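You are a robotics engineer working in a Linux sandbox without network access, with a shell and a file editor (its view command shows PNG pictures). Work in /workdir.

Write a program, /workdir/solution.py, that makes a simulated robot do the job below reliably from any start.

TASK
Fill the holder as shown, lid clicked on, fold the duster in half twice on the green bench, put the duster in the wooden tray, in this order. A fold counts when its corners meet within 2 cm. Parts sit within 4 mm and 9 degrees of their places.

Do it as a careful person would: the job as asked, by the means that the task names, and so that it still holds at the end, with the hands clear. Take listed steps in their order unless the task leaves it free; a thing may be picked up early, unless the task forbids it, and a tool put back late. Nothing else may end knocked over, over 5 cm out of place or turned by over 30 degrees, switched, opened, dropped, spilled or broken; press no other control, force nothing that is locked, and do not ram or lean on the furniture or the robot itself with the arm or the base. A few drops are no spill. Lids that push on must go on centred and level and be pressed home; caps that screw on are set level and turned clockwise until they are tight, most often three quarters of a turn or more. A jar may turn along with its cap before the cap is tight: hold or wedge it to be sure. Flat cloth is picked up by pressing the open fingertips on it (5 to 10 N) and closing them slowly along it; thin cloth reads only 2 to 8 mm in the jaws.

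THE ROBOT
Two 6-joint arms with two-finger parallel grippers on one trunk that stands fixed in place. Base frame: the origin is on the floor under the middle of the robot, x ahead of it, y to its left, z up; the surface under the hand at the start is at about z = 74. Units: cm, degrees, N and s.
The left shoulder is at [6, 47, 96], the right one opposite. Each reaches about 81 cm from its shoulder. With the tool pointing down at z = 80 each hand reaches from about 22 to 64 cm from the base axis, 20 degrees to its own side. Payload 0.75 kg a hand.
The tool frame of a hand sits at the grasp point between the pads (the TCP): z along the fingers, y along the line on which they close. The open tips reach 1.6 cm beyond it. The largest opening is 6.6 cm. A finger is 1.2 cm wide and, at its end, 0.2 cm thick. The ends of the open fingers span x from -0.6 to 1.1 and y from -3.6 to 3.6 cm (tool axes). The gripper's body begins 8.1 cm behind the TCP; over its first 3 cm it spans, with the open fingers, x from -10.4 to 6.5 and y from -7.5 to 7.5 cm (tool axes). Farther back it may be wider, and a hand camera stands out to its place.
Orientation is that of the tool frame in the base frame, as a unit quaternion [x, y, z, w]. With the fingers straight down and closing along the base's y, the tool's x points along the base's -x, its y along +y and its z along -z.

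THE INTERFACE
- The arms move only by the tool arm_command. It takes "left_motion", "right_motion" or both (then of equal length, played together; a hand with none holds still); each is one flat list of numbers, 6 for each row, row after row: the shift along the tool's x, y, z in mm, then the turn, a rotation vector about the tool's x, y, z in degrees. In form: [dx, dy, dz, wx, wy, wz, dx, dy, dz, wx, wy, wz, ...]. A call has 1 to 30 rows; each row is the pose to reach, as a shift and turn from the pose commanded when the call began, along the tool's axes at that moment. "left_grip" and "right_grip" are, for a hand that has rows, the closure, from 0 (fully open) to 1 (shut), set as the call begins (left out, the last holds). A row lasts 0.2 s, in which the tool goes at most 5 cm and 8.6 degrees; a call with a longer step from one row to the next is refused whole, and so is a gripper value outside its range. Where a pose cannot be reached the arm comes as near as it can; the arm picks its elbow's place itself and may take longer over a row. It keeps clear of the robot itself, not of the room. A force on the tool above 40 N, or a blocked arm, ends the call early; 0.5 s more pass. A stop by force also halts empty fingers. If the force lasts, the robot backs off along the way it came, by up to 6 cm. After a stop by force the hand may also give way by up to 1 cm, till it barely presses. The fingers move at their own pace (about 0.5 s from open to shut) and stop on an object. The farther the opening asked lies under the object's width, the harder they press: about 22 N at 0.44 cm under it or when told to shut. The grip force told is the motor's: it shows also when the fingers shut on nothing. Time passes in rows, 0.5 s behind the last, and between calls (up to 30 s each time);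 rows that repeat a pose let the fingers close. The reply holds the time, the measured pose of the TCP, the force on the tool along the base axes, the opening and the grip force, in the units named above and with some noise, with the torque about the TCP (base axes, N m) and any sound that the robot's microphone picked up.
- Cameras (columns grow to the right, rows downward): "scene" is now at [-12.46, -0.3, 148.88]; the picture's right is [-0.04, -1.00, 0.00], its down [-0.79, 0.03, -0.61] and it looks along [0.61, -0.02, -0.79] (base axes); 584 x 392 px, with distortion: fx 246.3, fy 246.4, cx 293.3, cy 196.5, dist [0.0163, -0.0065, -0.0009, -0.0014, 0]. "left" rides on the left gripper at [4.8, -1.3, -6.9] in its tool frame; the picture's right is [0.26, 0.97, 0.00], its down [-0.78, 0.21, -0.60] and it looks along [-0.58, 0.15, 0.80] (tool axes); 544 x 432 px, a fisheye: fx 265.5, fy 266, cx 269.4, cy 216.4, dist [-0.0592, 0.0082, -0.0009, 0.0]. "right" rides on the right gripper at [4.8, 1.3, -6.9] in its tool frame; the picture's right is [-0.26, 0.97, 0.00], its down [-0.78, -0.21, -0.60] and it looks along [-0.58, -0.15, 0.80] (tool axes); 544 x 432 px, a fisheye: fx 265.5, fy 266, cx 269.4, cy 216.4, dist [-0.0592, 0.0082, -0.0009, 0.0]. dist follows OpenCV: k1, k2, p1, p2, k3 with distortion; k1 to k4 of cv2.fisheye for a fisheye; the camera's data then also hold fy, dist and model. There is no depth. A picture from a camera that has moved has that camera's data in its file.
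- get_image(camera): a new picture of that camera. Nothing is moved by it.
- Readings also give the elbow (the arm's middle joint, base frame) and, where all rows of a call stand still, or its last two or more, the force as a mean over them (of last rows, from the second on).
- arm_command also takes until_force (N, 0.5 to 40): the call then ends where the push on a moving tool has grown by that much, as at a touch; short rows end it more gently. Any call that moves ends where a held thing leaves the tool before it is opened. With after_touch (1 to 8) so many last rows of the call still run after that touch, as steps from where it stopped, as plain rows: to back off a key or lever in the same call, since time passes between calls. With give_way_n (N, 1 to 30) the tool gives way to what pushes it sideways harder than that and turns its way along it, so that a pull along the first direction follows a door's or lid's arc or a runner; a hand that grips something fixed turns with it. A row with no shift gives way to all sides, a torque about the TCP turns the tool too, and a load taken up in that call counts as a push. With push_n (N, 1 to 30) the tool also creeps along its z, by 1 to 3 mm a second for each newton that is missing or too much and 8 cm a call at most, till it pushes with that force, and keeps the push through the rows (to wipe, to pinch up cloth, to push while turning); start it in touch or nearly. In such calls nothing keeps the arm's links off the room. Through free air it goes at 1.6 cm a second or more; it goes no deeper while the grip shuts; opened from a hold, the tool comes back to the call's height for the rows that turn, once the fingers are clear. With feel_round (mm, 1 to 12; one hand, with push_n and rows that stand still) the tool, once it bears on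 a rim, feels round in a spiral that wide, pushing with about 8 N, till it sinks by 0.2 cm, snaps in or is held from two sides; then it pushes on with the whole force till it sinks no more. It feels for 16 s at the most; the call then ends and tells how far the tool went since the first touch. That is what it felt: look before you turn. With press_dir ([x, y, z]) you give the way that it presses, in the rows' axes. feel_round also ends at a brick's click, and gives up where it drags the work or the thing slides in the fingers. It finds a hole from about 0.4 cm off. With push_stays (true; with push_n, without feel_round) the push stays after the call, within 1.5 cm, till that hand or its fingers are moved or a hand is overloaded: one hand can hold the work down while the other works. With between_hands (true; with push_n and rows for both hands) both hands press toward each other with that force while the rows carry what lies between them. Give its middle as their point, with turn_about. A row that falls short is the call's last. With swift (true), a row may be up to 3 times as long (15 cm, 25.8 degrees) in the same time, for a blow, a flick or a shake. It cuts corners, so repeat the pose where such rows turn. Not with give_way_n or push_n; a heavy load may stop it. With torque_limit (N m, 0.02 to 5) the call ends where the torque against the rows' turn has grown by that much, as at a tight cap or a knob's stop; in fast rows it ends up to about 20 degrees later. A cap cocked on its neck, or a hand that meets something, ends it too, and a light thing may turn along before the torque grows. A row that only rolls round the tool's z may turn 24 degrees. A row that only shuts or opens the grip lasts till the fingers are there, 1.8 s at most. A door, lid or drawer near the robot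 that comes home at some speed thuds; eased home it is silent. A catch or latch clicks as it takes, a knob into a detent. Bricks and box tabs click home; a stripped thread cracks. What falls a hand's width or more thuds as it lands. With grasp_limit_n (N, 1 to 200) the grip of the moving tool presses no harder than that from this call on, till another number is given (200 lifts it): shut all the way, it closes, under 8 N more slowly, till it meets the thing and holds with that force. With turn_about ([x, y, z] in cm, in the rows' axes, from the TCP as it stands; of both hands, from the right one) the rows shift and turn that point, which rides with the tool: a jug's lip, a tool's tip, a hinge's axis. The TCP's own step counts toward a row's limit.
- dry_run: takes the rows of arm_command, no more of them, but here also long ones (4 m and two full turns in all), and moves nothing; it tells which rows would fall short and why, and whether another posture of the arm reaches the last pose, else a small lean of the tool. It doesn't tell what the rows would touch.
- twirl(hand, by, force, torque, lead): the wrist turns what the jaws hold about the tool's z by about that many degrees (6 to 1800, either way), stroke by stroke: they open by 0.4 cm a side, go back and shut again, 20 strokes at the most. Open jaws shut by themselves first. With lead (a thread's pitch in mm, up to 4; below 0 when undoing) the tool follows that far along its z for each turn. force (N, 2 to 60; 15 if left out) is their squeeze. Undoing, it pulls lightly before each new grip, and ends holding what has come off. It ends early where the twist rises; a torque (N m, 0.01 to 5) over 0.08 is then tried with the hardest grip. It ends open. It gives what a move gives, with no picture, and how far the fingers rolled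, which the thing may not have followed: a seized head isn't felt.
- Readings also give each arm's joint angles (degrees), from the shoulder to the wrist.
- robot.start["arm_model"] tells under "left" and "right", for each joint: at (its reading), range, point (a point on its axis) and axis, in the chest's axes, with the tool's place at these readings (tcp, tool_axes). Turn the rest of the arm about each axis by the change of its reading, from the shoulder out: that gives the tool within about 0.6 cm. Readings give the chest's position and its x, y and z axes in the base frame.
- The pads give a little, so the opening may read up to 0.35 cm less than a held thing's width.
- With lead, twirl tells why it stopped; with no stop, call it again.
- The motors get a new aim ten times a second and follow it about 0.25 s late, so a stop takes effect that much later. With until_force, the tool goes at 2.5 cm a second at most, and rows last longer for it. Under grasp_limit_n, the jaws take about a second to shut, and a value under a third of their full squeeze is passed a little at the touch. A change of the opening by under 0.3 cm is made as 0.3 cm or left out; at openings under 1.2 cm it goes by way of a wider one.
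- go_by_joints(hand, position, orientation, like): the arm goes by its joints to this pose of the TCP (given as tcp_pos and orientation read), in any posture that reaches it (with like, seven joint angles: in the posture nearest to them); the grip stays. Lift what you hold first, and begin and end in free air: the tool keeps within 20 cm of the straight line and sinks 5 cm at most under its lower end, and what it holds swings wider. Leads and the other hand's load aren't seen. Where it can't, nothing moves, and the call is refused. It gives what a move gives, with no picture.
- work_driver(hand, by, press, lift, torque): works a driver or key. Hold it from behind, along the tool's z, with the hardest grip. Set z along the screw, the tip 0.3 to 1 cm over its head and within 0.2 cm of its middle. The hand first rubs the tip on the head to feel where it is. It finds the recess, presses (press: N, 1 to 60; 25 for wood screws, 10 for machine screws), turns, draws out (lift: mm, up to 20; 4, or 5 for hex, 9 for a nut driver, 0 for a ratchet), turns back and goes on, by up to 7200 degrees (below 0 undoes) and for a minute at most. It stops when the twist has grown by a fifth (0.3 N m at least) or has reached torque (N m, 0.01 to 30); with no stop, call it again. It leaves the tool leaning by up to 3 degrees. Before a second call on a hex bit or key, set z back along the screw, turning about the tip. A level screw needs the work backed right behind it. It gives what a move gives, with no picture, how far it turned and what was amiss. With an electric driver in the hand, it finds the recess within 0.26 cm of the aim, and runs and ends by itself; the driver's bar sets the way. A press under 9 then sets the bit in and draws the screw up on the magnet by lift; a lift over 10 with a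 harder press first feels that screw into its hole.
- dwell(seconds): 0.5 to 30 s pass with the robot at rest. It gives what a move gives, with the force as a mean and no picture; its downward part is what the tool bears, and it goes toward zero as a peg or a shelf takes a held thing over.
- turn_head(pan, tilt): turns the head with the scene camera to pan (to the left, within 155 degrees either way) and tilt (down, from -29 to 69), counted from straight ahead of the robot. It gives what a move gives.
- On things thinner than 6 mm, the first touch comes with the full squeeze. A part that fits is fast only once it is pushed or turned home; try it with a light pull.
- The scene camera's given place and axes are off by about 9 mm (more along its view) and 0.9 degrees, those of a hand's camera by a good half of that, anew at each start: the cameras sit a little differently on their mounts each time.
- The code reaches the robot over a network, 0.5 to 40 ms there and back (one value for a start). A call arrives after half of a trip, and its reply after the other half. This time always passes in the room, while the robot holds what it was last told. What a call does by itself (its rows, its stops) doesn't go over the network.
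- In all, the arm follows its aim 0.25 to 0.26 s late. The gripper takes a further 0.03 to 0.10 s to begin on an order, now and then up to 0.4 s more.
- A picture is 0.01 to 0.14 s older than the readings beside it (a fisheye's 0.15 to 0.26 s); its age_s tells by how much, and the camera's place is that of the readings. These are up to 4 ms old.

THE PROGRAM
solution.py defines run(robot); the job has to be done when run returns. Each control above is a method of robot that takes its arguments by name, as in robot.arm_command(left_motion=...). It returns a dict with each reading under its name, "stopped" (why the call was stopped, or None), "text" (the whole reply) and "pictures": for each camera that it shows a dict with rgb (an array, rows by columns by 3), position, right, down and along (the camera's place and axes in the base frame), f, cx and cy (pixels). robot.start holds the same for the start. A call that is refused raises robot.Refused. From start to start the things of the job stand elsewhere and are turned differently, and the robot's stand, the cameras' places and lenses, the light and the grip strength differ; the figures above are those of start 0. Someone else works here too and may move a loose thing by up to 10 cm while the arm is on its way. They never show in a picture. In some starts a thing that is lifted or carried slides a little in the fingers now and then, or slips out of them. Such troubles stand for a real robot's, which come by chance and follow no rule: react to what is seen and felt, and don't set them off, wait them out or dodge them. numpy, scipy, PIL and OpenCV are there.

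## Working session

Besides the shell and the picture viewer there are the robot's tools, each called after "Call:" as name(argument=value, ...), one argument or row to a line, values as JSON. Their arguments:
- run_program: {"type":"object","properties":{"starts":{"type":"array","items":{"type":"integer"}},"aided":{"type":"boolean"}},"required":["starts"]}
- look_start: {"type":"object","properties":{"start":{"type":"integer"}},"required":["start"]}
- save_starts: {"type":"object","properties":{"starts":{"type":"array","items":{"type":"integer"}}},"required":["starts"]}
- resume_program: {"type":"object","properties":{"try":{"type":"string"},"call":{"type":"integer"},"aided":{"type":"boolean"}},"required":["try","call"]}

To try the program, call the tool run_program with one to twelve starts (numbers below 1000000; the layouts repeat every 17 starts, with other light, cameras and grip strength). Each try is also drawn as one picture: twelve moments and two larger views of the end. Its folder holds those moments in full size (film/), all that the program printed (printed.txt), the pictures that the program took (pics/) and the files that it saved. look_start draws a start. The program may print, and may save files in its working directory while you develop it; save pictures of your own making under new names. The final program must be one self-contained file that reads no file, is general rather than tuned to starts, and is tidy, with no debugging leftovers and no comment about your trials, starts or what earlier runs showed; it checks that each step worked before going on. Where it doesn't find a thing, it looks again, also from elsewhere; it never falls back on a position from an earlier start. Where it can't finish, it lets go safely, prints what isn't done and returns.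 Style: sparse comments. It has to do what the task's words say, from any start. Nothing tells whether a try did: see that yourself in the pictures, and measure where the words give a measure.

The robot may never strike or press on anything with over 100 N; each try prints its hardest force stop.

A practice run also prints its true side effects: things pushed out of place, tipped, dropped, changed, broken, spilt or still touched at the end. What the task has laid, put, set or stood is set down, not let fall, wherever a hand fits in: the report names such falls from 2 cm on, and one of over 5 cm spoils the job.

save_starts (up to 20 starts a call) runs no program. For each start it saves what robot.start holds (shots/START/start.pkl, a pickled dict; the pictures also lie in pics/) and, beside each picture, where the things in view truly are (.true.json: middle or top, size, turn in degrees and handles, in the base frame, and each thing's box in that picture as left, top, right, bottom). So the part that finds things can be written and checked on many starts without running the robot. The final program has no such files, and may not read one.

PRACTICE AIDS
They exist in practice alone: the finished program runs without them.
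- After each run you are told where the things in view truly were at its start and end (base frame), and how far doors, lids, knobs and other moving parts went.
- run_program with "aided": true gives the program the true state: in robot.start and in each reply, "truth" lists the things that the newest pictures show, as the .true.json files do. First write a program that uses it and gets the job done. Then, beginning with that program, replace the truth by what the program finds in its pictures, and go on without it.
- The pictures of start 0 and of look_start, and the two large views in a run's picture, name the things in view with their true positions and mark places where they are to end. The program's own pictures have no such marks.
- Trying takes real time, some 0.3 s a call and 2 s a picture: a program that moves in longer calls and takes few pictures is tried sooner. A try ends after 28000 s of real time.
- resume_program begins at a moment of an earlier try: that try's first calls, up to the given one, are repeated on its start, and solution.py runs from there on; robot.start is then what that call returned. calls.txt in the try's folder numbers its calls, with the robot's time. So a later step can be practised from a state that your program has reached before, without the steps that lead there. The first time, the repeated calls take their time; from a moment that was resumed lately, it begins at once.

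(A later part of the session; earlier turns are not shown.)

```bash
cd /workdir; cat src/fold.py
```

```text
SIDE, SKEW = 34.3, 0.7
PINCH, WIDE_PINCH = 4.5, 5.5
INSET, FOLD_INSET, HEEL_GAP = 2.35, 3.6, 0.45
# The outer half goes round the others and is drawn along with the packet, so it is left a little longer.
ALLOWANCE = 0.3
SCOOP, BITE, SCOOP_TILT = 4.7, 2.45, 28
LOOKOUT = Pose(-10.5 * UP)
SLANTS = (0, -6, 5, 10, -10, 18, -18, 25, -25, 32, -32, 38, -38, 44, -44)
NEAREST = 21.5
TOW_HEIGHT = 7


def crease_between(left, right):
    """The frame of a fold line: midway between the spots, its y toward the left hand's."""
    return standing(*(left + right)[:2] / 2, heading(left - right) - 90)


def pinch_spots(edges, first=3.0, second=3.0):
    a, b = (edge.mean(0) for edge in edges)
    return np.array([a + first * unit(b - a), b + second * unit(a - b)])


def extents(corners):
    """The outline's length ahead and across."""
    sides = np.linalg.norm(corners - np.roll(corners, 1, 0), axis=1)
    return sides[::2].mean(), sides[1::2].mean()


class Folder:
    """Folds by pinching the fold line at both ends, lifting till the halves hang together and laying them down."""

    def __init__(self, cell):
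        self.cell, self.rig = cell, cell.rig
        self.left, self.right = self.arms = cell.rig.arms
        self.hand, self.fist = hand_points(PINCH), hand_points(0.5)
        self.brink = self.view = self.outline = None
        self.overreaches = self.misses = 0

    # ------------------------------------------------------------ planning

    def is_free(self, frame, xs, ys):
        """Whether this rectangle lies on the bench, clear of what stands there."""
        spots = frame(lattice(xs, ys, [0.0], 1.0))
        bench = sample(self.view.likeness("green yellow straw"), self.view.project(spots))
        near = spots[:, 0] < spots[:, 0].min() + 4
        return (bench[near] > 0.3).mean() > 0.97 and self.cell.clearance([Pose(1.5 * UP)], spots) > 0.8

    def workable(self, arm, tools, frames, *without):
        """Those of the tool poses, given in the frames, that the arm can keep through all of them."""
        body = self.hand[self.hand[:, 2] < -6]
        for tool in tools:
            poses = [frames[0] @ tool @ LOOKOUT] + [frame @ tool for frame in frames]
            hands = [self.hand] * 2 + [self.fist] * (len(poses) - 3) + [self.hand]
            if min(pose(body)[:, 2].min() for pose in poses) > BENCH + 1.3 and arm.spans(poses) and arm.keeps_to(poses) and \
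                    all(self.cell.clearance([pose], hand, *without) > 1.3 for pose, hand in zip(poses, hands)):
                yield tool

    def has_gap(self):
        """Whether the duster can hang between the robot and the bench."""
        return self.brink - 1.5 > NEAREST

    def stations(self, crease, landing):
        """The frames that the fold line passes from the bench up and round, and those on its way down."""
        drop = SIDE / 2 - 2
        # The hem is drawn over the bench's edge, or else swept along the bench, so that all layers lie flat.
        x, z = (self.brink - 2.5, drop - 5) if self.has_gap() else (NEAREST, drop + 0.8)
        start, end = np.array([x - landing.p[0], 0, z]), np.array([drop - 2, 0, 4.0])
        down = [landing @ Pose(start + (end - start) * (t, 0, t ** 1.8)) for t in np.linspace(0, 1, 5)]
        over = down[0].at_height(BENCH + drop + 2.8)
        top = crease.shifted(4 * unit((over.p - crease.p) * (1, 1, 0))).at_height(over.p[2])
        return [crease, crease.shifted(6 * UP)] + [top.toward(over, share) for share in np.linspace(0, 1, 5)], down

    def plan_hands(self, spots, frames, layered=False):
        """Tool poses at two spots that keep the hands within reach and clear of each other through the frames."""
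        axes = [[downward(side * yaw, lean) for lean in SLANTS for side in (1, -1)] for yaw in (-90, 90)]
        if layered:
            axes[0] = [downward(-90, lean) for lean in (15, 20, 25)]
        options = [self.workable(arm, [fingertips(spot, R) for R in choices], frames)
                   for arm, spot, choices in zip(self.arms, frames[0].inverse()(spots), axes)]
        firsts = [next(choices, None) for choices in options]
        if not all(firsts):
            return None
        options = [[first, *itertools.islice(choices, 8)] for first, choices in zip(firsts, options)]
        for ranks in sorted(itertools.product(*(range(len(choices)) for choices in options)), key=lambda r: (layered * r[0], sum(r))):
            pair = [choices[rank] for choices, rank in zip(options, ranks)]
            clouds = [[(tool @ back)(self.hand) for tool in pair] for back in (Pose(), LOOKOUT)]
            if all(cKDTree(a).query(b, distance_upper_bound=3.0)[0].min() > 1.9 for a, b in clouds):
                return {arm: frames[0] @ tool for arm, tool in zip(self.arms, pair)}

    def plan_fold(self, spots, landing, layered=False):
        return self.plan_hands(spots, sum(self.stations(crease_between(*spots), landing), []), layered)

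    def plan_second(self, near, far):
        """The landing and the hands for a strip with these long edges."""
        spots, quarter = pinch_spots([near, far], 1.2, FOLD_INSET), SIDE / 4
        if self.plan_hands(spots, [crease_between(*spots)], True):
            for landing in (standing(x, y) for x in max(29.8, self.brink + 1.9) + np.arange(0, 6, 1.5) for y in (-8, -10.5, -5, -13, -2)):
                if self.is_free(landing, (-1, 2 * quarter + 1), (-quarter - 1, quarter + 1)):
                    hands = self.plan_fold(spots, landing, True)
                    if hands and self.plan_tow(landing @ Pose((quarter + 0.3) * AHEAD), quarter, [SCOOP_TILT]):
                        return landing, hands

    def landings(self):
        """Places for the first fold that leave the second one within reach."""
        half = SIDE / 2
        places = itertools.product(np.arange(28.6, 38, 0.75), np.arange(-11.5, 2, 0.75))
        places = sorted(places, key=lambda p: np.hypot(p[0] - 30.9, p[1] + 5.5))
        for spare, landing in itertools.product((1.0, 0.5, 0.0), [standing(*place) for place in places]):
            # The strip never lands quite where it is meant to.
            slips = spare * np.array([[1, 1, 0], [-0.5, 0, 0]])
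            if self.is_free(landing, (-1.5 - spare, half + 1), np.array([-1, 1]) * (half - 0.5 + spare)) and \
                    all(self.plan_second(*(landing([[dx, half, 0], [dx, -half, 0]]) + slip for dx in (0.5, half))) for slip in slips):
                yield landing

    def shifts(self, corners):
        """The moves by which the duster could be drawn over the bench, the shortest first."""
        if not self.overreaches:
            yield 0 * AHEAD
        for shift in (turn([0, 0, way]) @ AHEAD * far for far in (3, 6, 9, 12) for way in (180, 155, 205, 135, 225, 90, -90, 0)):
            moved = corners + shift
            border = np.linspace(moved, np.roll(moved, 1, 0), 20).reshape(-1, 3)
            if self.cell.clearance([Pose(3 * UP)], border) > 0.5 and self.is_free(standing(*moved[:2].mean(0)[:2]), (1, 3), (-5, 5)):
                yield shift

    def plan_first(self, corners):
        """How far the duster must be drawn in first, the landing and the hands."""
        landings = list(itertools.islice(self.landings(), 2))
        for shift, landing in itertools.product(self.shifts(corners), landings):
            hands = self.plan_fold(pinch_spots([corners[[0, 3]], corners[[1, 2]]]) + shift, landing)
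            if hands:
                return shift, landing, hands
        raise Trouble("the duster lies where the hands can't fold it")

    def tow_paths(self, packet, spot):
        """Ways into the tray for a packet that is drawn by this spot and follows like a trailer."""
        tray, t = self.cell.tray, np.linspace(0, 1, 25)[:, None]
        axle = Pose(-0.16 * (SIDE / 2) ** 2 / spot[0] * AHEAD)
        start = packet @ axle
        goals = [tray.pose @ standing(0, 0, yaw, 0) @ standing(0.9, -1.0, 5, 0) @ axle for yaw in range(0, 360, 90)]
        course = tray.pose.p - packet.p if np.linalg.norm(tray.pose.p - packet.p) > 12 else start.R[:, 0]
        for goal in sorted(goals, key=lambda goal: -goal.R[:, 0] @ course)[:2]:
            bend = min(8.0, 0.3 * np.linalg.norm(goal.p - start.p))
            knots = np.array([start.p, start.p + bend * start.R[:, 0], goal.p - bend * goal.R[:, 0], goal.p])
            curve = np.hstack([(1 - t) ** 3, 3 * t * (1 - t) ** 2, 3 * t * t * (1 - t), t ** 3]) @ knots
            ways = np.hstack([(1 - t) ** 2, 2 * t * (1 - t), t * t]) @ np.diff(knots, axis=0)
            frames = [standing(*p[:2], heading(way)) @ axle.inverse() @ Pose(spot) for p, way in zip(curve, ways)]
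            outside = np.minimum.accumulate([tray.depth_outside(tray.pose.inverse()(frame.p + 1.5 * UP)) for frame in frames])
            to_go = np.linalg.norm(curve - goal.p, axis=1)
            rises = np.minimum(np.interp(outside, [1, 8], [TOW_HEIGHT, 1.2]), np.interp(to_go, [0, 7], [1.5, TOW_HEIGHT]))
            yield [frame.shifted(rise * UP) for frame, rise in zip(frames, rises)]

    def plan_tow(self, packet, front, tilts=(SCOOP_TILT, 20)):
        """The tool's poses to look from, to grip the last fold line at and to draw the packet into the tray."""
        tray, spot = self.cell.tray, np.array([front - BITE, -0.3, 0])
        for tilt, path, lean in itertools.product(tilts, self.tow_paths(packet, spot), (0, 10, 18, 25, 31, 36)):
            tipped = packet @ Pose(spot, turn([0, tilt, 0]))
            wide = tipped.shifted(0.15 * UP + SCOOP / 2 * tipped.R[:, 0] * (1, 1, -1))
            # The hand leans to reach the packet and rights itself on the way.
            righted = [frame @ Pose(R=turn([min(1, i / 8) * min(0, 14 - lean), 0, 0])) for i, frame in enumerate(path)]
            frames = [packet @ Pose(spot), wide.shifted(3 * UP), wide, tipped] + righted
            for tool in self.workable(self.right, [fingertips(0, downward(90, lean))], frames, tray):
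                poses = [frame @ tool for frame in frames]
                points = tray.pose.inverse()(np.concatenate([pose(hand_points(2.4)) for pose in poses]))
                if (np.abs(np.abs(points[points[:, 2] < tray.height + 0.6, :2]).max(1) - tray.half[0] + 0.35) > 1.0).all():
                    return poses[0] @ LOOKOUT, poses[3], poses[4:]

    # ------------------------------------------------------------ seeing

    def survey(self, pan=0):
        self.rig.call("turn_head", pan=pan, tilt=52)
        self.view = self.cell.look()
        self.brink = self.brink or bench_edge(self.view)
        self.cell.review_tray(self.view)
        self.outline = Outline(self.view, self.cell.clutter())
        SNAP(self, "outline area %.0f ext %.1f %.1f" % (self.outline.area, *extents(self.outline.corners)), ())
        return self.outline

    def check_unmoved(self):
        if not Outline(self.cell.look(), self.cell.clutter()).lies_within(self.outline):
            raise Setback("the duster no longer lies where it lay")

    def find_rim(self, view, edge, inward, depth, length):
        """The frame on an edge midway between the borders on both sides, which lie length apart at that depth."""
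        outline, across = Outline(view, self.cell.clutter(), self.outline, brink=self.brink), np.cross(UP, inward)
        ends = [outline.crossing(edge.mean(0) + depth * inward, way) for way in (across, -across)]
        middles = [end - way * length / 2 for end, way in zip(ends, (across, -across)) if end is not None]
        excess = (middles[0] - middles[1]) @ across if len(middles) == 2 else 0
        if abs(excess) > 1.5:
            middles, excess = [min(middles, key=lambda middle: abs((middle - edge.mean(0)) @ across))], 0
        rim = outline.crossing(np.mean(middles, 0), -inward, 2.5) if middles else None
        if rim is None or np.linalg.norm(rim - edge.mean(0)) > 3.5:
            raise Setback("the duster's edge is not where it should be")
        # The known length tells how far the camera really is from the bench.
        rim = view.pose.p + (rim - view.pose.p) * length / (length + excess)
        print("  rim", rim, "ends", len(middles), excess)
        return standing(*rim[:2], heading(inward), rim[2])

    def aim_at_layers(self, view, rim, tool, reach):
        """The tool with its heel on the lower layer, which juts out, and its toe on the upper one."""
        lower, upper = layer_edges(view, rim, (-PINCH / 2, PINCH / 2), reach)
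        print("  band", lower, upper - lower)
        for less in (0, 3, 6, 9, 12):
            R = turn(less * rim.R[:, 1]) @ tool.R
            depths = np.maximum(upper - HEEL_GAP - 0.07, lower + 0.3)
            R = turn([0, 0, np.clip(np.degrees((depths[0] - depths[1]) / PINCH), -4, 4)]) @ R
            aim = Pose(rim(depths.mean() * AHEAD) - R @ HEEL, R)
            # The robot keeps off its own body by what its motors read.
            if off_trunk(self.left.forward(self.left.joint_path([aim])[0])(self.hand)) > 1.0:
                print("  less", less) if less else None
                return aim
        raise Setback("the duster lies too near to the robot")

    def is_lifted(self, rim):
        """Whether the left hand's camera sees the bare bench under that part of the edge."""
        view = self.cell.look(self.left)
        tones = sample(view.tones, view.project(rim(lattice((0.4, 0.9), (-0.6, 0.6), [0.1], 0.15))))
        print("  lifted", (tones @ YELLOWNESS > 0.15).mean(), np.median(tones, 0))
        return (tones @ YELLOWNESS > 0.15).mean() < 0.7

    def clings(self, arm):
        view, side = self.cell.look(arm), np.sign(arm.pose.R[0, 1])
        spots = lattice((0, 0.6), (arm.width / 2 - 0.5, arm.width / 2 - 0.2), [TIP], 0.1) * (1, side, 1)
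        warm, _, light = sample(view.tones, view.project(arm.pose(spots))).T
        print("  clings", ((warm > 0.12) & (light > -0.4)).mean(), np.median(warm), np.median(light))
        return ((warm > 0.12) & (light > -0.4)).mean() > 0.7

    # ------------------------------------------------------------ handling

    def bear(self, arm, tool, force):
        """Presses both fingertips evenly on the cloth with the shoulder and elbow; gives the tool as it was levelled."""
        rig = self.rig
        rig.go(arm, tool.shifted(1.2 * UP), within=0.2)
        if arm.pose.gap(tool)[0] > 2.5:
            raise Setback(f"the {arm.side} hand can't get to the duster")
        height, extra, axis = tool.p[2] + 0.2, 1.0, np.cross(tool.R[:, 1], UP)
        for attempt in range(8):
            q, lifted = arm.joint_path([tool.at_height(height), tool.at_height(height + 0.3)])
            pose, axes, points = arm.chain(q)
            lever = -np.cross(axes, pose.p - points)[:, 2]
            slack = DEAD_BAND * np.clip(lever / 8, -1, 1)
            load = extra * (lever * force / STIFFNESS + slack)
            rig.aim(arm, [lifted - slack] * (2 if attempt else 0) + [q + share * load for share in (0.5, 0.8, 1, 1, 1)])
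            # The torque tells how much more of the load lies on one fingertip than on the other.
            uneven = np.clip(200 * arm.torque @ axis / (max(arm.force[2], 5) * arm.width), -1, 1)
            print('   try', attempt, 'b', uneven, 'tilt', np.degrees(np.arcsin(arm.pose.R[2, 1])), 'F', arm.force[2])
            if 0.6 * force < arm.force[2] < 1.6 * force and abs(uneven) < 0.45:
                break
            height = arm.pose.p[2]
            extra += 0.2 * (int(arm.force[2] < 0.6 * force) - int(arm.force[2] > 1.6 * force))
            tool = fingertips(tool(FINGERTIP), turn(0.26 * uneven * axis) @ tool.R)
        print('   bear', attempt, arm.pose.p - tool.p, 'tilt', uneven, 'F', arm.force)
        return tool

    def bear_on_layers(self, tool, force):
        """Bears on both layers with the left hand, its heel just short of the upper one's edge."""
        arm = self.left
        for attempt in range(4):
            tool = self.bear(arm, tool, force)
            heel = standing(*arm.pose(HEEL)[:2], heading(-arm.pose.R[:, 0]), arm.pose(HEEL)[2] - 0.1)
            lower, upper = np.array(layer_edges(self.cell.look(arm), heel @ Pose(-AHEAD), (-2, 2), 2.0)) - 1
            miss = upper.mean() - HEEL_GAP
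            print("  heel", lower, upper, heel.p[2] - BENCH)
            if attempt == 3 or abs(miss) < 0.16 + 0.03 * attempt or abs(miss) > 0.8 or lower.max() - miss > -0.3:
                return tool
            tool = tool.shifted(miss * heel.R[:, 0])

    def hover(self, tools):
        """Brings the hands over the duster, the right one from its own side."""
        self.rig.grip(self.arms, PINCH)
        self.cell.travel(self.left, tools[self.left], floor=84)
        self.cell.travel(self.right, tools[self.right].shifted(-10 * LEFT), floor=84)
        self.rig.go(self.right, tools[self.right])

    def withdraw(self):
        if all(arm.pose.p[2] < BENCH + 9 for arm in self.arms):
            with suppress(NoWay):
                self.rig.together({arm: [arm.pose.shifted(2 * UP), arm.pose.shifted(2 * UP) @ Pose(-6 * UP)] for arm in self.arms})
        for arm in self.arms:
            for shift in (8 * UP, 5 * UP + 3 * unit(arm.shoulder - arm.pose.p)):
                if arm.pose.p[2] < BENCH + 9:
                    with suppress(NoWay):
                        self.rig.go(arm, arm.pose.shifted(shift), step=1.5)
        with suppress(NoWay):
            self.rig.together({arm: [arm.pose.shifted(2 * UP + 7 * unit(arm.shoulder * LEFT))] for arm in self.arms})
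        self.cell.park(*self.arms)

    def draw(self, corners, shift):
        """Slides the duster by pressing both hands on it behind its near edge."""
        inward, across = unit(corners[3] - corners[0]), unit(corners[0] - corners[1])
        shift = shift + unit(shift)
        for depth in (5, 7, 9, 11):
            spots = corners[:2].mean(0) + depth * inward + np.outer((10, -10), across)
            frame = crease_between(*spots)
            hands = self.plan_hands(spots, [frame, frame.shifted(shift), frame.shifted(shift + 10 * UP), frame.shifted(8 * UP)])
            if hands:
                self.hover({arm: tool.shifted(8 * UP) for arm, tool in hands.items()})
                self.rig.together({arm: [tool.shifted(1.5 * UP)] for arm, tool in hands.items()})
                self.check_unmoved()
                for arm, tool in hands.items():
                    self.bear(arm, tool, 5.0)
                self.rig.together({arm: [arm.pose.shifted(shift * share - 0.4 * UP) for share in (0.1, 1)] for arm in self.arms},
                                  step=0.7, pressing=True)
                return
        raise Trouble("the duster can't be drawn within reach")

    def trailing(self, arm, frame, tool, tilt):
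        """The tool in that frame, its fingers trailing by as much of tilt as the arm allows."""
        for angle in np.linspace(tilt, 0, 11):
            pose = frame @ Pose(R=turn([0, angle, 0])) @ tool
            if not angle or arm.spans([pose]) and arm.posture(pose) is not None and self.cell.clearance([pose], self.hand) > 1.3:
                return pose

    def carry(self, hands, frames, tilts=None):
        tilts = np.zeros((len(frames), 2)) if tilts is None else tilts
        goals = {arm: [self.trailing(arm, frame, hands[arm], tilt) for frame, tilt in zip(frames, column)]
                 for arm, column in zip(self.arms, np.transpose(tilts))}
        reply = self.rig.together(goals)
        return not reply["stopped"] and all(arm.pose.gap(goals[arm][-1])[0] < 2 and arm.width > 0.08 for arm in self.arms)

    def spread(self, layered):
        self.rig.call("arm_command", left_motion=[0.0] * 6, right_motion=[0.0] * 6,
                      left_grip=1 - (WIDE_PINCH if layered else PINCH) / OPEN, right_grip=1 - PINCH / OPEN)

    def pinch(self, edges, hands, layered):
        """Pinches the fold line at both ends and lifts it a little; gives its frame and the tools in that frame."""
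        rig = self.rig
        self.hover({arm: tool @ LOOKOUT for arm, tool in hands.items()})
        inward = unit(edges[1].mean(0) - edges[0].mean(0))
        views = [self.cell.look(arm) for arm in self.arms]
        depths, lengths = ((2.0, 6.5), (SIDE + SKEW, SIDE)) if layered else ((2.5, 2.5), (SIDE, SIDE))
        rims = [self.find_rim(*row) for row in zip(views, edges, (inward, -inward), depths, lengths)]
        tools = {arm: fingertips(rim(INSET * AHEAD), hands[arm].R) for arm, rim in zip(self.arms, rims)}
        if layered:
            rims[0] = rims[0] @ Pose((ALLOWANCE - 0.03) * LEFT)
            tools[self.left] = self.aim_at_layers(views[0], rims[0], hands[self.left], 4.0)
            tools[self.right] = fingertips(rims[1]((FOLD_INSET, -ALLOWANCE - 0.04, 0)), hands[self.right].R)
            self.spread(layered)
            rig.go(self.left, tools[self.left].shifted(8 * UP))
        rig.together({arm: [tool @ Pose(-2.5 * UP)] for arm, tool in tools.items()})
        self.check_unmoved()
        if layered:
            tools[self.left] = self.aim_at_layers(self.cell.look(self.left), rims[0], hands[self.left], 3.0)
        force = 7.0 + 1.5 * min(self.misses, 2)
        if layered:
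            tools[self.left] = self.bear_on_layers(tools[self.left], force)
        else:
            self.bear(self.left, tools[self.left], force)
        self.bear(self.right, tools[self.right], force)
        rig.grip(self.arms, 0, grasp_limit_n=30)
        SNAP(self, "pinched", ("left", "right") if layered else ())
        crease = crease_between(*(tool(FINGERTIP) for tool in tools.values()))
        hands = {arm: crease.inverse() @ tool for arm, tool in tools.items()}
        if all(arm.width > 0.08 for arm in self.arms):
            # The fingers shut fully only once they no longer press the cloth on the bench.
            rig.together({arm: [arm.pose.shifted(0.25 * UP)] * 3 for arm in self.arms})
            print("  eased", self.left.width, self.right.width, self.left.force[2], self.right.force[2], *(arm.pose.p[2] - tools[arm].p[2] for arm in self.arms))
            self.carry(hands, [crease.shifted(3 * UP)])
            if all(0.08 < arm.width < 0.95 for arm in self.arms) and (not layered or self.is_lifted(rims[0])):
                return crease, hands
            rig.together({arm: [tool.shifted(-0.3 * UP)] for arm, tool in tools.items()}, step=0.8, pressing=True)
        print("  AGAIN", self.left.width, self.right.width)
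        # Opening the fingers on the bench spreads the ridge out again.
        self.spread(layered)
        self.misses += 1
        raise Setback("the duster is not in both hands")

    def shed(self, arm):
        """Touches the bench with the open fingers if the cloth still clings to the farther one."""
        if self.clings(arm):
            above = arm.pose
            self.rig.go(arm, above.at_height(BENCH + 1), step=0.8, until_force=6)
            self.rig.go(arm, above)

    def fold(self, edges, landing, hands, layered):
        crease, hands = self.pinch(edges, hands, layered)
        up, down = self.stations(crease, landing)
        tilts = np.outer([0.3, 0.7, 1, 1, 1], (30, 30))
        if layered:
            # Trailing fingers bend the layers less, so that the upper ones don't run long.
            tilts = np.outer([0.3, 0.7, 1, 1, 1], (25, 15)) if self.has_gap() else np.linspace((45, 45), (25, 15), len(down))
        try:
            held = self.carry(hands, up[1:])
            SNAP(self, "hanging", ())
            # The pauses let the hem stop swinging.
            for frame, tilt in zip(down, tilts):
                held &= self.carry(hands, [frame], [tilt])
        finally:
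            if max(arm.pose.p[2] for arm in self.arms) > BENCH + 9:
                self.carry(hands, down[-1:])
            self.rig.grip(self.arms, 3.3)
        self.carry(hands, [down[-1] @ Pose((1, 0, 4))])
        for arm in self.arms:
            self.shed(arm)
        if not held:
            raise Setback("the duster has slipped from a hand")

    def fold_first(self, corners):
        shift, landing, hands = self.plan_first(corners)
        print("plan", shift, landing.p, DESC(hands))
        if shift.any():
            self.draw(corners, shift)
        else:
            self.fold([corners[[0, 3]], corners[[1, 2]]], landing, hands, False)

    def fold_second(self, corners):
        for shift in self.shifts(corners):
            plan = self.plan_second(corners[:2] + shift, corners[2:] + shift)
            if plan:
                print("plan", shift, plan[0].p, DESC(plan[1]))
                return self.draw(corners, shift) if shift.any() else self.fold([corners[:2], corners[2:]], *plan, True)
        raise Trouble("the folded duster lies where the hands can't fold it again")

    def scoop(self, tool):
        """Slides one finger in under the fold while the other comes straight down, so that no layer is dragged."""
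        rig, arm = self.rig, self.right
        across = tool.R[:, 1] * (1, 1, -1) * -np.sign(tool.R[2, 1])
        grips = {width: tool.shifted(0.15 * UP + width / 2 * across) for width in np.linspace(SCOOP, 1.4, 5)}
        rig.go(arm, grips[SCOOP].shifted(3 * UP))
        self.check_unmoved()
        rig.go(arm, grips.pop(SCOOP), step=1.0, within=0.15)
        for width, grip in grips.items():
            rig.go(arm, grip, right_grip=1 - width / OPEN)
        rig.grip(arm, 0, grasp_limit_n=30)

    def tow(self, packet):
        """Grips the packet by its last fold line, which is ahead in its frame, and draws it into the tray."""
        cell, rig, arm = self.cell, self.rig, self.right
        plan = self.plan_tow(packet, SIDE / 4)
        if not plan:
            raise Trouble("the folded duster lies where the hand can't draw it into the tray")
        rig.grip(arm, SCOOP)
        cell.travel(arm, plan[0], floor=82)
        outline = Outline(cell.look(arm), cell.clutter(), self.outline, BENCH + 1.0)
        rim = outline.crossing(packet(4.5 * AHEAD), packet.R[:, 0])
        if rim is None:
            raise Setback("the duster's fold line is not to be seen")
        lookout, grip, path = self.plan_tow(packet, packet.inverse()(rim)[0]) or plan
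        print("tow", packet.p, packet.inverse()(rim)[0], DESC({arm: lookout}), np.degrees(np.arcsin(grip.R[2, 1])))
        cell.travel(arm, lookout, floor=82)
        self.scoop(grip)
        SNAP(self, "gripped", ("right",))
        try:
            if arm.width < 0.08 or rig.go(arm, *path, step=2.0)["stopped"]:
                raise Setback("the folded duster is not in the hand")
            SNAP(self, "towed", ("right",))
        finally:
            rig.grip(arm, 2.4)

    # ------------------------------------------------------------ the steps

    def count_folds(self, outline):
        """How often the duster is folded, going by its outline."""
        shares = np.array(extents(outline.corners)) / SIDE
        for folds, shape in enumerate(((1, 1), (0.5, 1), (0.5, 0.5))):
            if np.abs(shares / shape - 1).max() < 0.2 and outline.area > 0.8 * np.prod(shares * SIDE):
                return folds
        raise Trouble("the duster lies rumpled")

    def fold_twice(self):
        """Tells whether the packet's outline is small enough for its corners to meet."""
        self.survey()
        for _ in range(10):
            folds = self.count_folds(self.outline)
            if folds == 2:
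                return max(extents(self.outline.corners)) < SIDE / 2 + 2
            try:
                self.fold_second(self.outline.box()) if folds else self.fold_first(self.outline.corners)
                self.overreaches = self.misses = 0
            except NoWay as setback:
                self.overreaches += 1
                print("  NOWAY", setback)
            except Setback as setback:
                print("  SETBACK", setback)
            self.withdraw()
            self.survey()
        raise Trouble("the duster can't be picked up")

    def stow(self):
        tray, yaw = self.cell.tray, 0.0
        for _ in range(4):
            corners = self.outline.corners
            inside = np.abs(tray.pose.inverse()(corners)[:, :2]).max()
            print("inside", inside, turn([0, 0, -yaw])[:2] @ (corners.mean(0) - tray.pose.p), wrap(heading(corners[3] + corners[2] - corners[0] - corners[1]) - heading(tray.pose.R[:, 0]), 90))
            if inside < tray.half[0] - 0.3:
                return
            sides = corners[[3, 2]] - corners[[0, 1]]
            yaw += wrap(heading(sides.sum(0) + np.cross(corners[0] + corners[3] - corners[1] - corners[2], UP)) - yaw, 90)
            with suppress(Setback):
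                self.tow(standing(*corners.mean(0)[:2], yaw))
                yaw = heading(-self.right.pose.R[:, 1])
            self.withdraw()
            self.survey(-25)
        raise Trouble("the duster does not lie inside the tray")
```

```bash
cd /workdir; cat src/main.py; cat fin.py
```

```text
# ---------------------------------------------------------------- the job

FILL, FOLD, STOW = "filling the holder", "folding the duster", "putting the duster in the tray"
# Where a hand looks from: x, y and z from the landmark, yaw and lean.
RIGHT_AT_TRAY = [(-4, 0, 26, 0, -10), (-4, 10, 22, -40, 0), (-4, -10, 22, 40, 0), (0, 4, 20, -90, 0), (-16, 0, 16, 0, 15),
                 (-4, 18, 16, -80, 20)]
RIGHT_AT_HOLDER = [(-8, -24, 16, 80, 25), (-16, -20, 18, 50, 25)]
LEFT_AT_HOLDER = OVERVIEW + [(-2, -4, 17, 80, 0), (-4, 4, 17, -60, 0)]
LEFT_AT_TRAY = [(-8, 30, 18, -80, 25)]


def prepare(cell):
    rig = cell.rig
    cell.take_stock()
    cell.calibrate(rig.right, (cell.tray, RIGHT_AT_TRAY), (cell.holder, RIGHT_AT_HOLDER))
    cell.park(rig.right)
    return cell.calibrate(rig.left, (cell.holder, LEFT_AT_HOLDER), (cell.tray, LEFT_AT_TRAY))[:len(LEFT_AT_HOLDER)]


def work(cell, steps):
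    """Does the job and strikes each step off the list."""
    Filler(cell).fill(prepare(cell))
    steps.remove(FILL)
    cell.park(cell.rig.left)
    folder = Folder(cell)
    if folder.fold_twice():
        steps.remove(FOLD)
    folder.stow()
    steps.remove(STOW)


def give_up(cell):
    """Lowers what a hand still holds till it touches, lets go and draws the hands back."""
    rig = cell.rig
    for arm in rig.arms:
        with suppress(Trouble):
            if arm.squeeze > 5 and arm.width > 0.08:
                rig.go(arm, arm.pose.at_height(BENCH + TIP), step=0.5, until_force=6)
            rig.grip(arm, OPEN)
            cell.park(arm)


def run(robot):
    cell = Cell(robot)
    steps, reason = [FILL, FOLD, STOW], "its corners don't seem to meet"
    try:
        work(cell, steps)
    except (Trouble, ValueError) as trouble:
        reason = str(trouble)
        give_up(cell)
    if steps:
        print(f"Not done: {', '.join(steps)} ({reason}).")
import re, sys
src = ''.join(open('/workdir/src/%s.py' % n).read() for n in 'core vision survey cell fill cloth fold main'.split())
out = []
for l in src.split('\n'):
    s = l.strip()
    if s.startswith(('print(', 'SNAP(')) and 'Not done' not in s:
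        if out[-1].strip().startswith('except') and 'SETBACK", setback)' in s: out[-1] = out[-1].replace(' as setback', ''); out.append(l[:len(l) - len(l.lstrip())] + 'pass')
        continue
    out.append(l)
src = '\n'.join(out).replace('except NoWay as setback', 'except NoWay').replace('except Setback as setback', 'except Setback')
m = re.search(r'^V = (dict\(.*\))\n', src, re.M)
if m:
    V = eval(m.group(1)); src = src.replace(m.group(0), '')
    src = re.sub(r"V\['(\w+)'\]", lambda k: repr(V[k.group(1)]), src)
open('/workdir/solution.py', 'w').write(src)
assert not re.search(r'SNAP|DEV\(|DESC|robot\.n\b|V\.get', src)
compile(src, 'solution.py', 'exec')
print(len(src.split('\n')), 'lines')
```

```bash
cd /workdir; wc runs/163_start88/printed.txt; cat runs/163_start88/calls.txt | tr '\n' ';' | cut -c1-4000; ls -la --time-style=full-iso runs/163_start88/pics | tail -12; ls -la --time-style=full-iso runs/163_start88 runs/163_start89 runs/163_start87 | head -40
```

```text
0 0 0 runs/163_start88/printed.txt
1 3.7 s arm_command;2 9.4 s arm_command;3 10.5 s turn_head;4 10.5 s get_image;5 16.7 s arm_command;6 16.7 s get_image;7 20.2 s arm_command;8 20.2 s get_image;9 25.5 s arm_command;10 25.5 s get_image;11 32.3 s arm_command;12 32.4 s get_image;13 37.2 s arm_command;14 37.2 s get_image;15 42.1 s arm_command;16 42.1 s get_image;17 48.5 s arm_command;18 49.9 s arm_command;19 49.9 s get_image;20 53.7 s arm_command;21 53.7 s get_image;22 60.3 s arm_command;23 62.0 s arm_command;24 64.8 s arm_command;25 64.8 s get_image;26 68.1 s arm_command;27 68.2 s get_image;28 71.9 s arm_command;29 71.9 s get_image;30 75.6 s arm_command;31 75.6 s get_image;32 80.2 s arm_command;33 80.2 s get_image;34 87.7 s arm_command;35 87.7 s get_image;36 93.2 s arm_command;37 93.2 s get_image;38 102.4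 s arm_command;39 107.4 s arm_command;40 107.4 s get_image;41 112.4 s arm_command;42 113.7 s arm_command;43 115.0 s arm_command;44 116.4 s arm_command;45 117.8 s arm_command;46 117.8 s get_image;47 121.0 s arm_command;48 122.3 s arm_command;49 122.3 s get_image;50 124.0 s arm_command;51 125.4 s arm_command;52 127.0 s arm_command;53 127.0 s get_image;54 131.5 s arm_command;55 137.9 s arm_command;56 143.9 s arm_command;57 148.2 s arm_command;58 154.3 s arm_command;59 157.8 s arm_command;60 158.9 s arm_command;61 160.6 s arm_command;62 165.2 s arm_command;63 165.2 s get_image;64 167.9 s arm_command;65 167.9 s get_image;66 170.9 s arm_command;67 170.9 s get_image;68 173.7 s arm_command;69 173.7 s get_image;70 183.1 s arm_command;71 185.6 s arm_command;72 185.7 s get_image;73 190.4 s arm_command;74 191.8 s arm_command;75 191.8 s get_image;76 194.6 s arm_command;77 195.9 s arm_command;78 197.3 s arm_command;79 198.6 s arm_command;80 198.6 s get_image;81 200.5 s arm_command;82 201.8 s arm_command;83 203.1 s arm_command;84 204.7 s arm_command;85 204.7 s get_image;86 208.1 s arm_command;87 214.1 s arm_command;88 220.0 s arm_command;89 226.1 s arm_command;90 229.3 s arm_command;91 232.8 s arm_command;92 233.9 s arm_command;93 235.6 s arm_command;94 239.8 s arm_command;95 239.8 s get_image;96 242.4 s arm_command;97 242.5 s get_image;98 245.5 s arm_command;99 245.5 s get_image;100 248.3 s arm_command;101 248.3 s get_image;102 255.9 s arm_command;103 259.7 s arm_command;104 259.7 s get_image;105 264.5 s arm_command;106 265.9 s arm_command;107 267.2 s arm_command;108 268.5 s arm_command;109 268.5 s get_image;110 271.5 s arm_command;111 272.8 s arm_command;112 274.1 s arm_command;113 274.1 s get_image;114 275.6 s arm_command;115 277.0 s arm_command;116 278.5 s arm_command;117 278.5 s get_image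;118 280.9 s arm_command;119 287.2 s arm_command;120 290.7 s arm_command;121 296.7 s arm_command;122 302.8 s arm_command;123 305.3 s arm_command;124 308.8 s arm_command;125 309.9 s arm_command;126 311.6 s arm_command;127 315.6 s arm_command;128 315.6 s get_image;129 318.2 s arm_command;130 318.3 s get_image;131 321.3 s arm_command;132 321.3 s get_image;133 324.2 s arm_command;134 324.2 s get_image;135 332.3 s arm_command;136 335.9 s arm_command;137 335.9 s get_image;138 340.8 s arm_command;
-rw-r--r-- 1 agent agent    268 1970-01-01 00:00:00.000000000 +0000 144_left.json
-rw-r--r-- 1 agent agent 338791 1970-01-01 00:00:00.000000000 +0000 144_left.png
-rw-r--r-- 1 agent agent    269 1970-01-01 00:00:00.000000000 +0000 157_left.json
-rw-r--r-- 1 agent agent 352834 1970-01-01 00:00:00.000000000 +0000 157_left.png
-rw-r--r-- 1 agent agent    271 1970-01-01 00:00:00.000000000 +0000 159_left.json
-rw-r--r-- 1 agent agent 346459 1970-01-01 00:00:00.000000000 +0000 159_left.png
-rw-r--r-- 1 agent agent    271 1970-01-01 00:00:00.000000000 +0000 161_left.json
-rw-r--r-- 1 agent agent 354859 1970-01-01 00:00:00.000000000 +0000 161_left.png
-rw-r--r-- 1 agent agent    268 1970-01-01 00:00:00.000000000 +0000 163_left.json
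-rw-r--r-- 1 agent agent 357599 1970-01-01 00:00:00.000000000 +0000 163_left.png
-rw-r--r-- 1 agent agent    267 1970-01-01 00:00:00.000000000 +0000 167_left.json
-rw-r--r-- 1 agent agent 352050 1970-01-01 00:00:00.000000000 +0000 167_left.png
runs/163_start87:
total 1580
drwxr-xr-x   4 agent agent    4096 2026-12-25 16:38:00.653336542 +0000 .
drwxr-xr-x 616 agent agent   20480 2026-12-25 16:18:20.873389524 +0000 ..
-rw-r--r--   1 agent agent    8095 1970-01-01 00:00:00.000000000 +0000 calls.txt
drwxr-xr-x   2 agent agent    4096 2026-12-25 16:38:00.593336545 +0000 film
-rw-r--r--   1 agent agent 1457862 1970-01-01 00:00:00.000000000 +0000 film.png
drwxr-xr-x   2 agent agent   12288 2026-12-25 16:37:40.077337466 +0000 pics
-rw-r--r--   1 agent agent       0 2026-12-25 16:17:56.057390639 +0000 printed.txt
-rw-r--r--   1 agent agent  110560 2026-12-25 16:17:55.656422167 +0000 solution.py

runs/163_start88:
total 1536
drwxr-xr-x   4 agent agent    4096 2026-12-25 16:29:21.133359873 +0000 .
drwxr-xr-x 616 agent agent   20480 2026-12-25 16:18:20.873389524 +0000 ..
-rw-r--r--   1 agent agent    3081 1970-01-01 00:00:00.000000000 +0000 calls.txt
drwxr-xr-x   2 agent agent    4096 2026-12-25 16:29:21.057359876 +0000 film
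-rw-r--r--   1 agent agent 1422915 1970-01-01 00:00:00.000000000 +0000 film.png
drwxr-xr-x   2 agent agent    4096 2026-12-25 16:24:33.465372792 +0000 pics
-rw-r--r--   1 agent agent       0 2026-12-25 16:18:20.274636596 +0000 printed.txt
-rw-r--r--   1 agent agent  110560 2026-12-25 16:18:19.890493682 +0000 solution.py

runs/163_start89:
total 1580
drwxr-xr-x   4 agent agent    4096 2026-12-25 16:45:22.177316713 +0000 .
drwxr-xr-x 616 agent agent   20480 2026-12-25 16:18:20.873389524 +0000 ..
-rw-r--r--   1 agent agent   10393 1970-01-01 00:00:00.000000000 +0000 calls.txt
drwxr-xr-x   2 agent agent    4096 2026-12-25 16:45:22.109316717 +0000 film
-rw-r--r--   1 agent agent 1451446 1970-01-01 00:00:00.000000000 +0000 film.png
drwxr-xr-x   2 agent agent   12288 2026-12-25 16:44:46.321318324 +0000 pics
-rw-r--r--   1 agent agent       0 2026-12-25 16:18:20.785389528 +0000 printed.txt
-rw-r--r--   1 agent agent  110560 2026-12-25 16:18:20.418244373 +0000 solution.py
```

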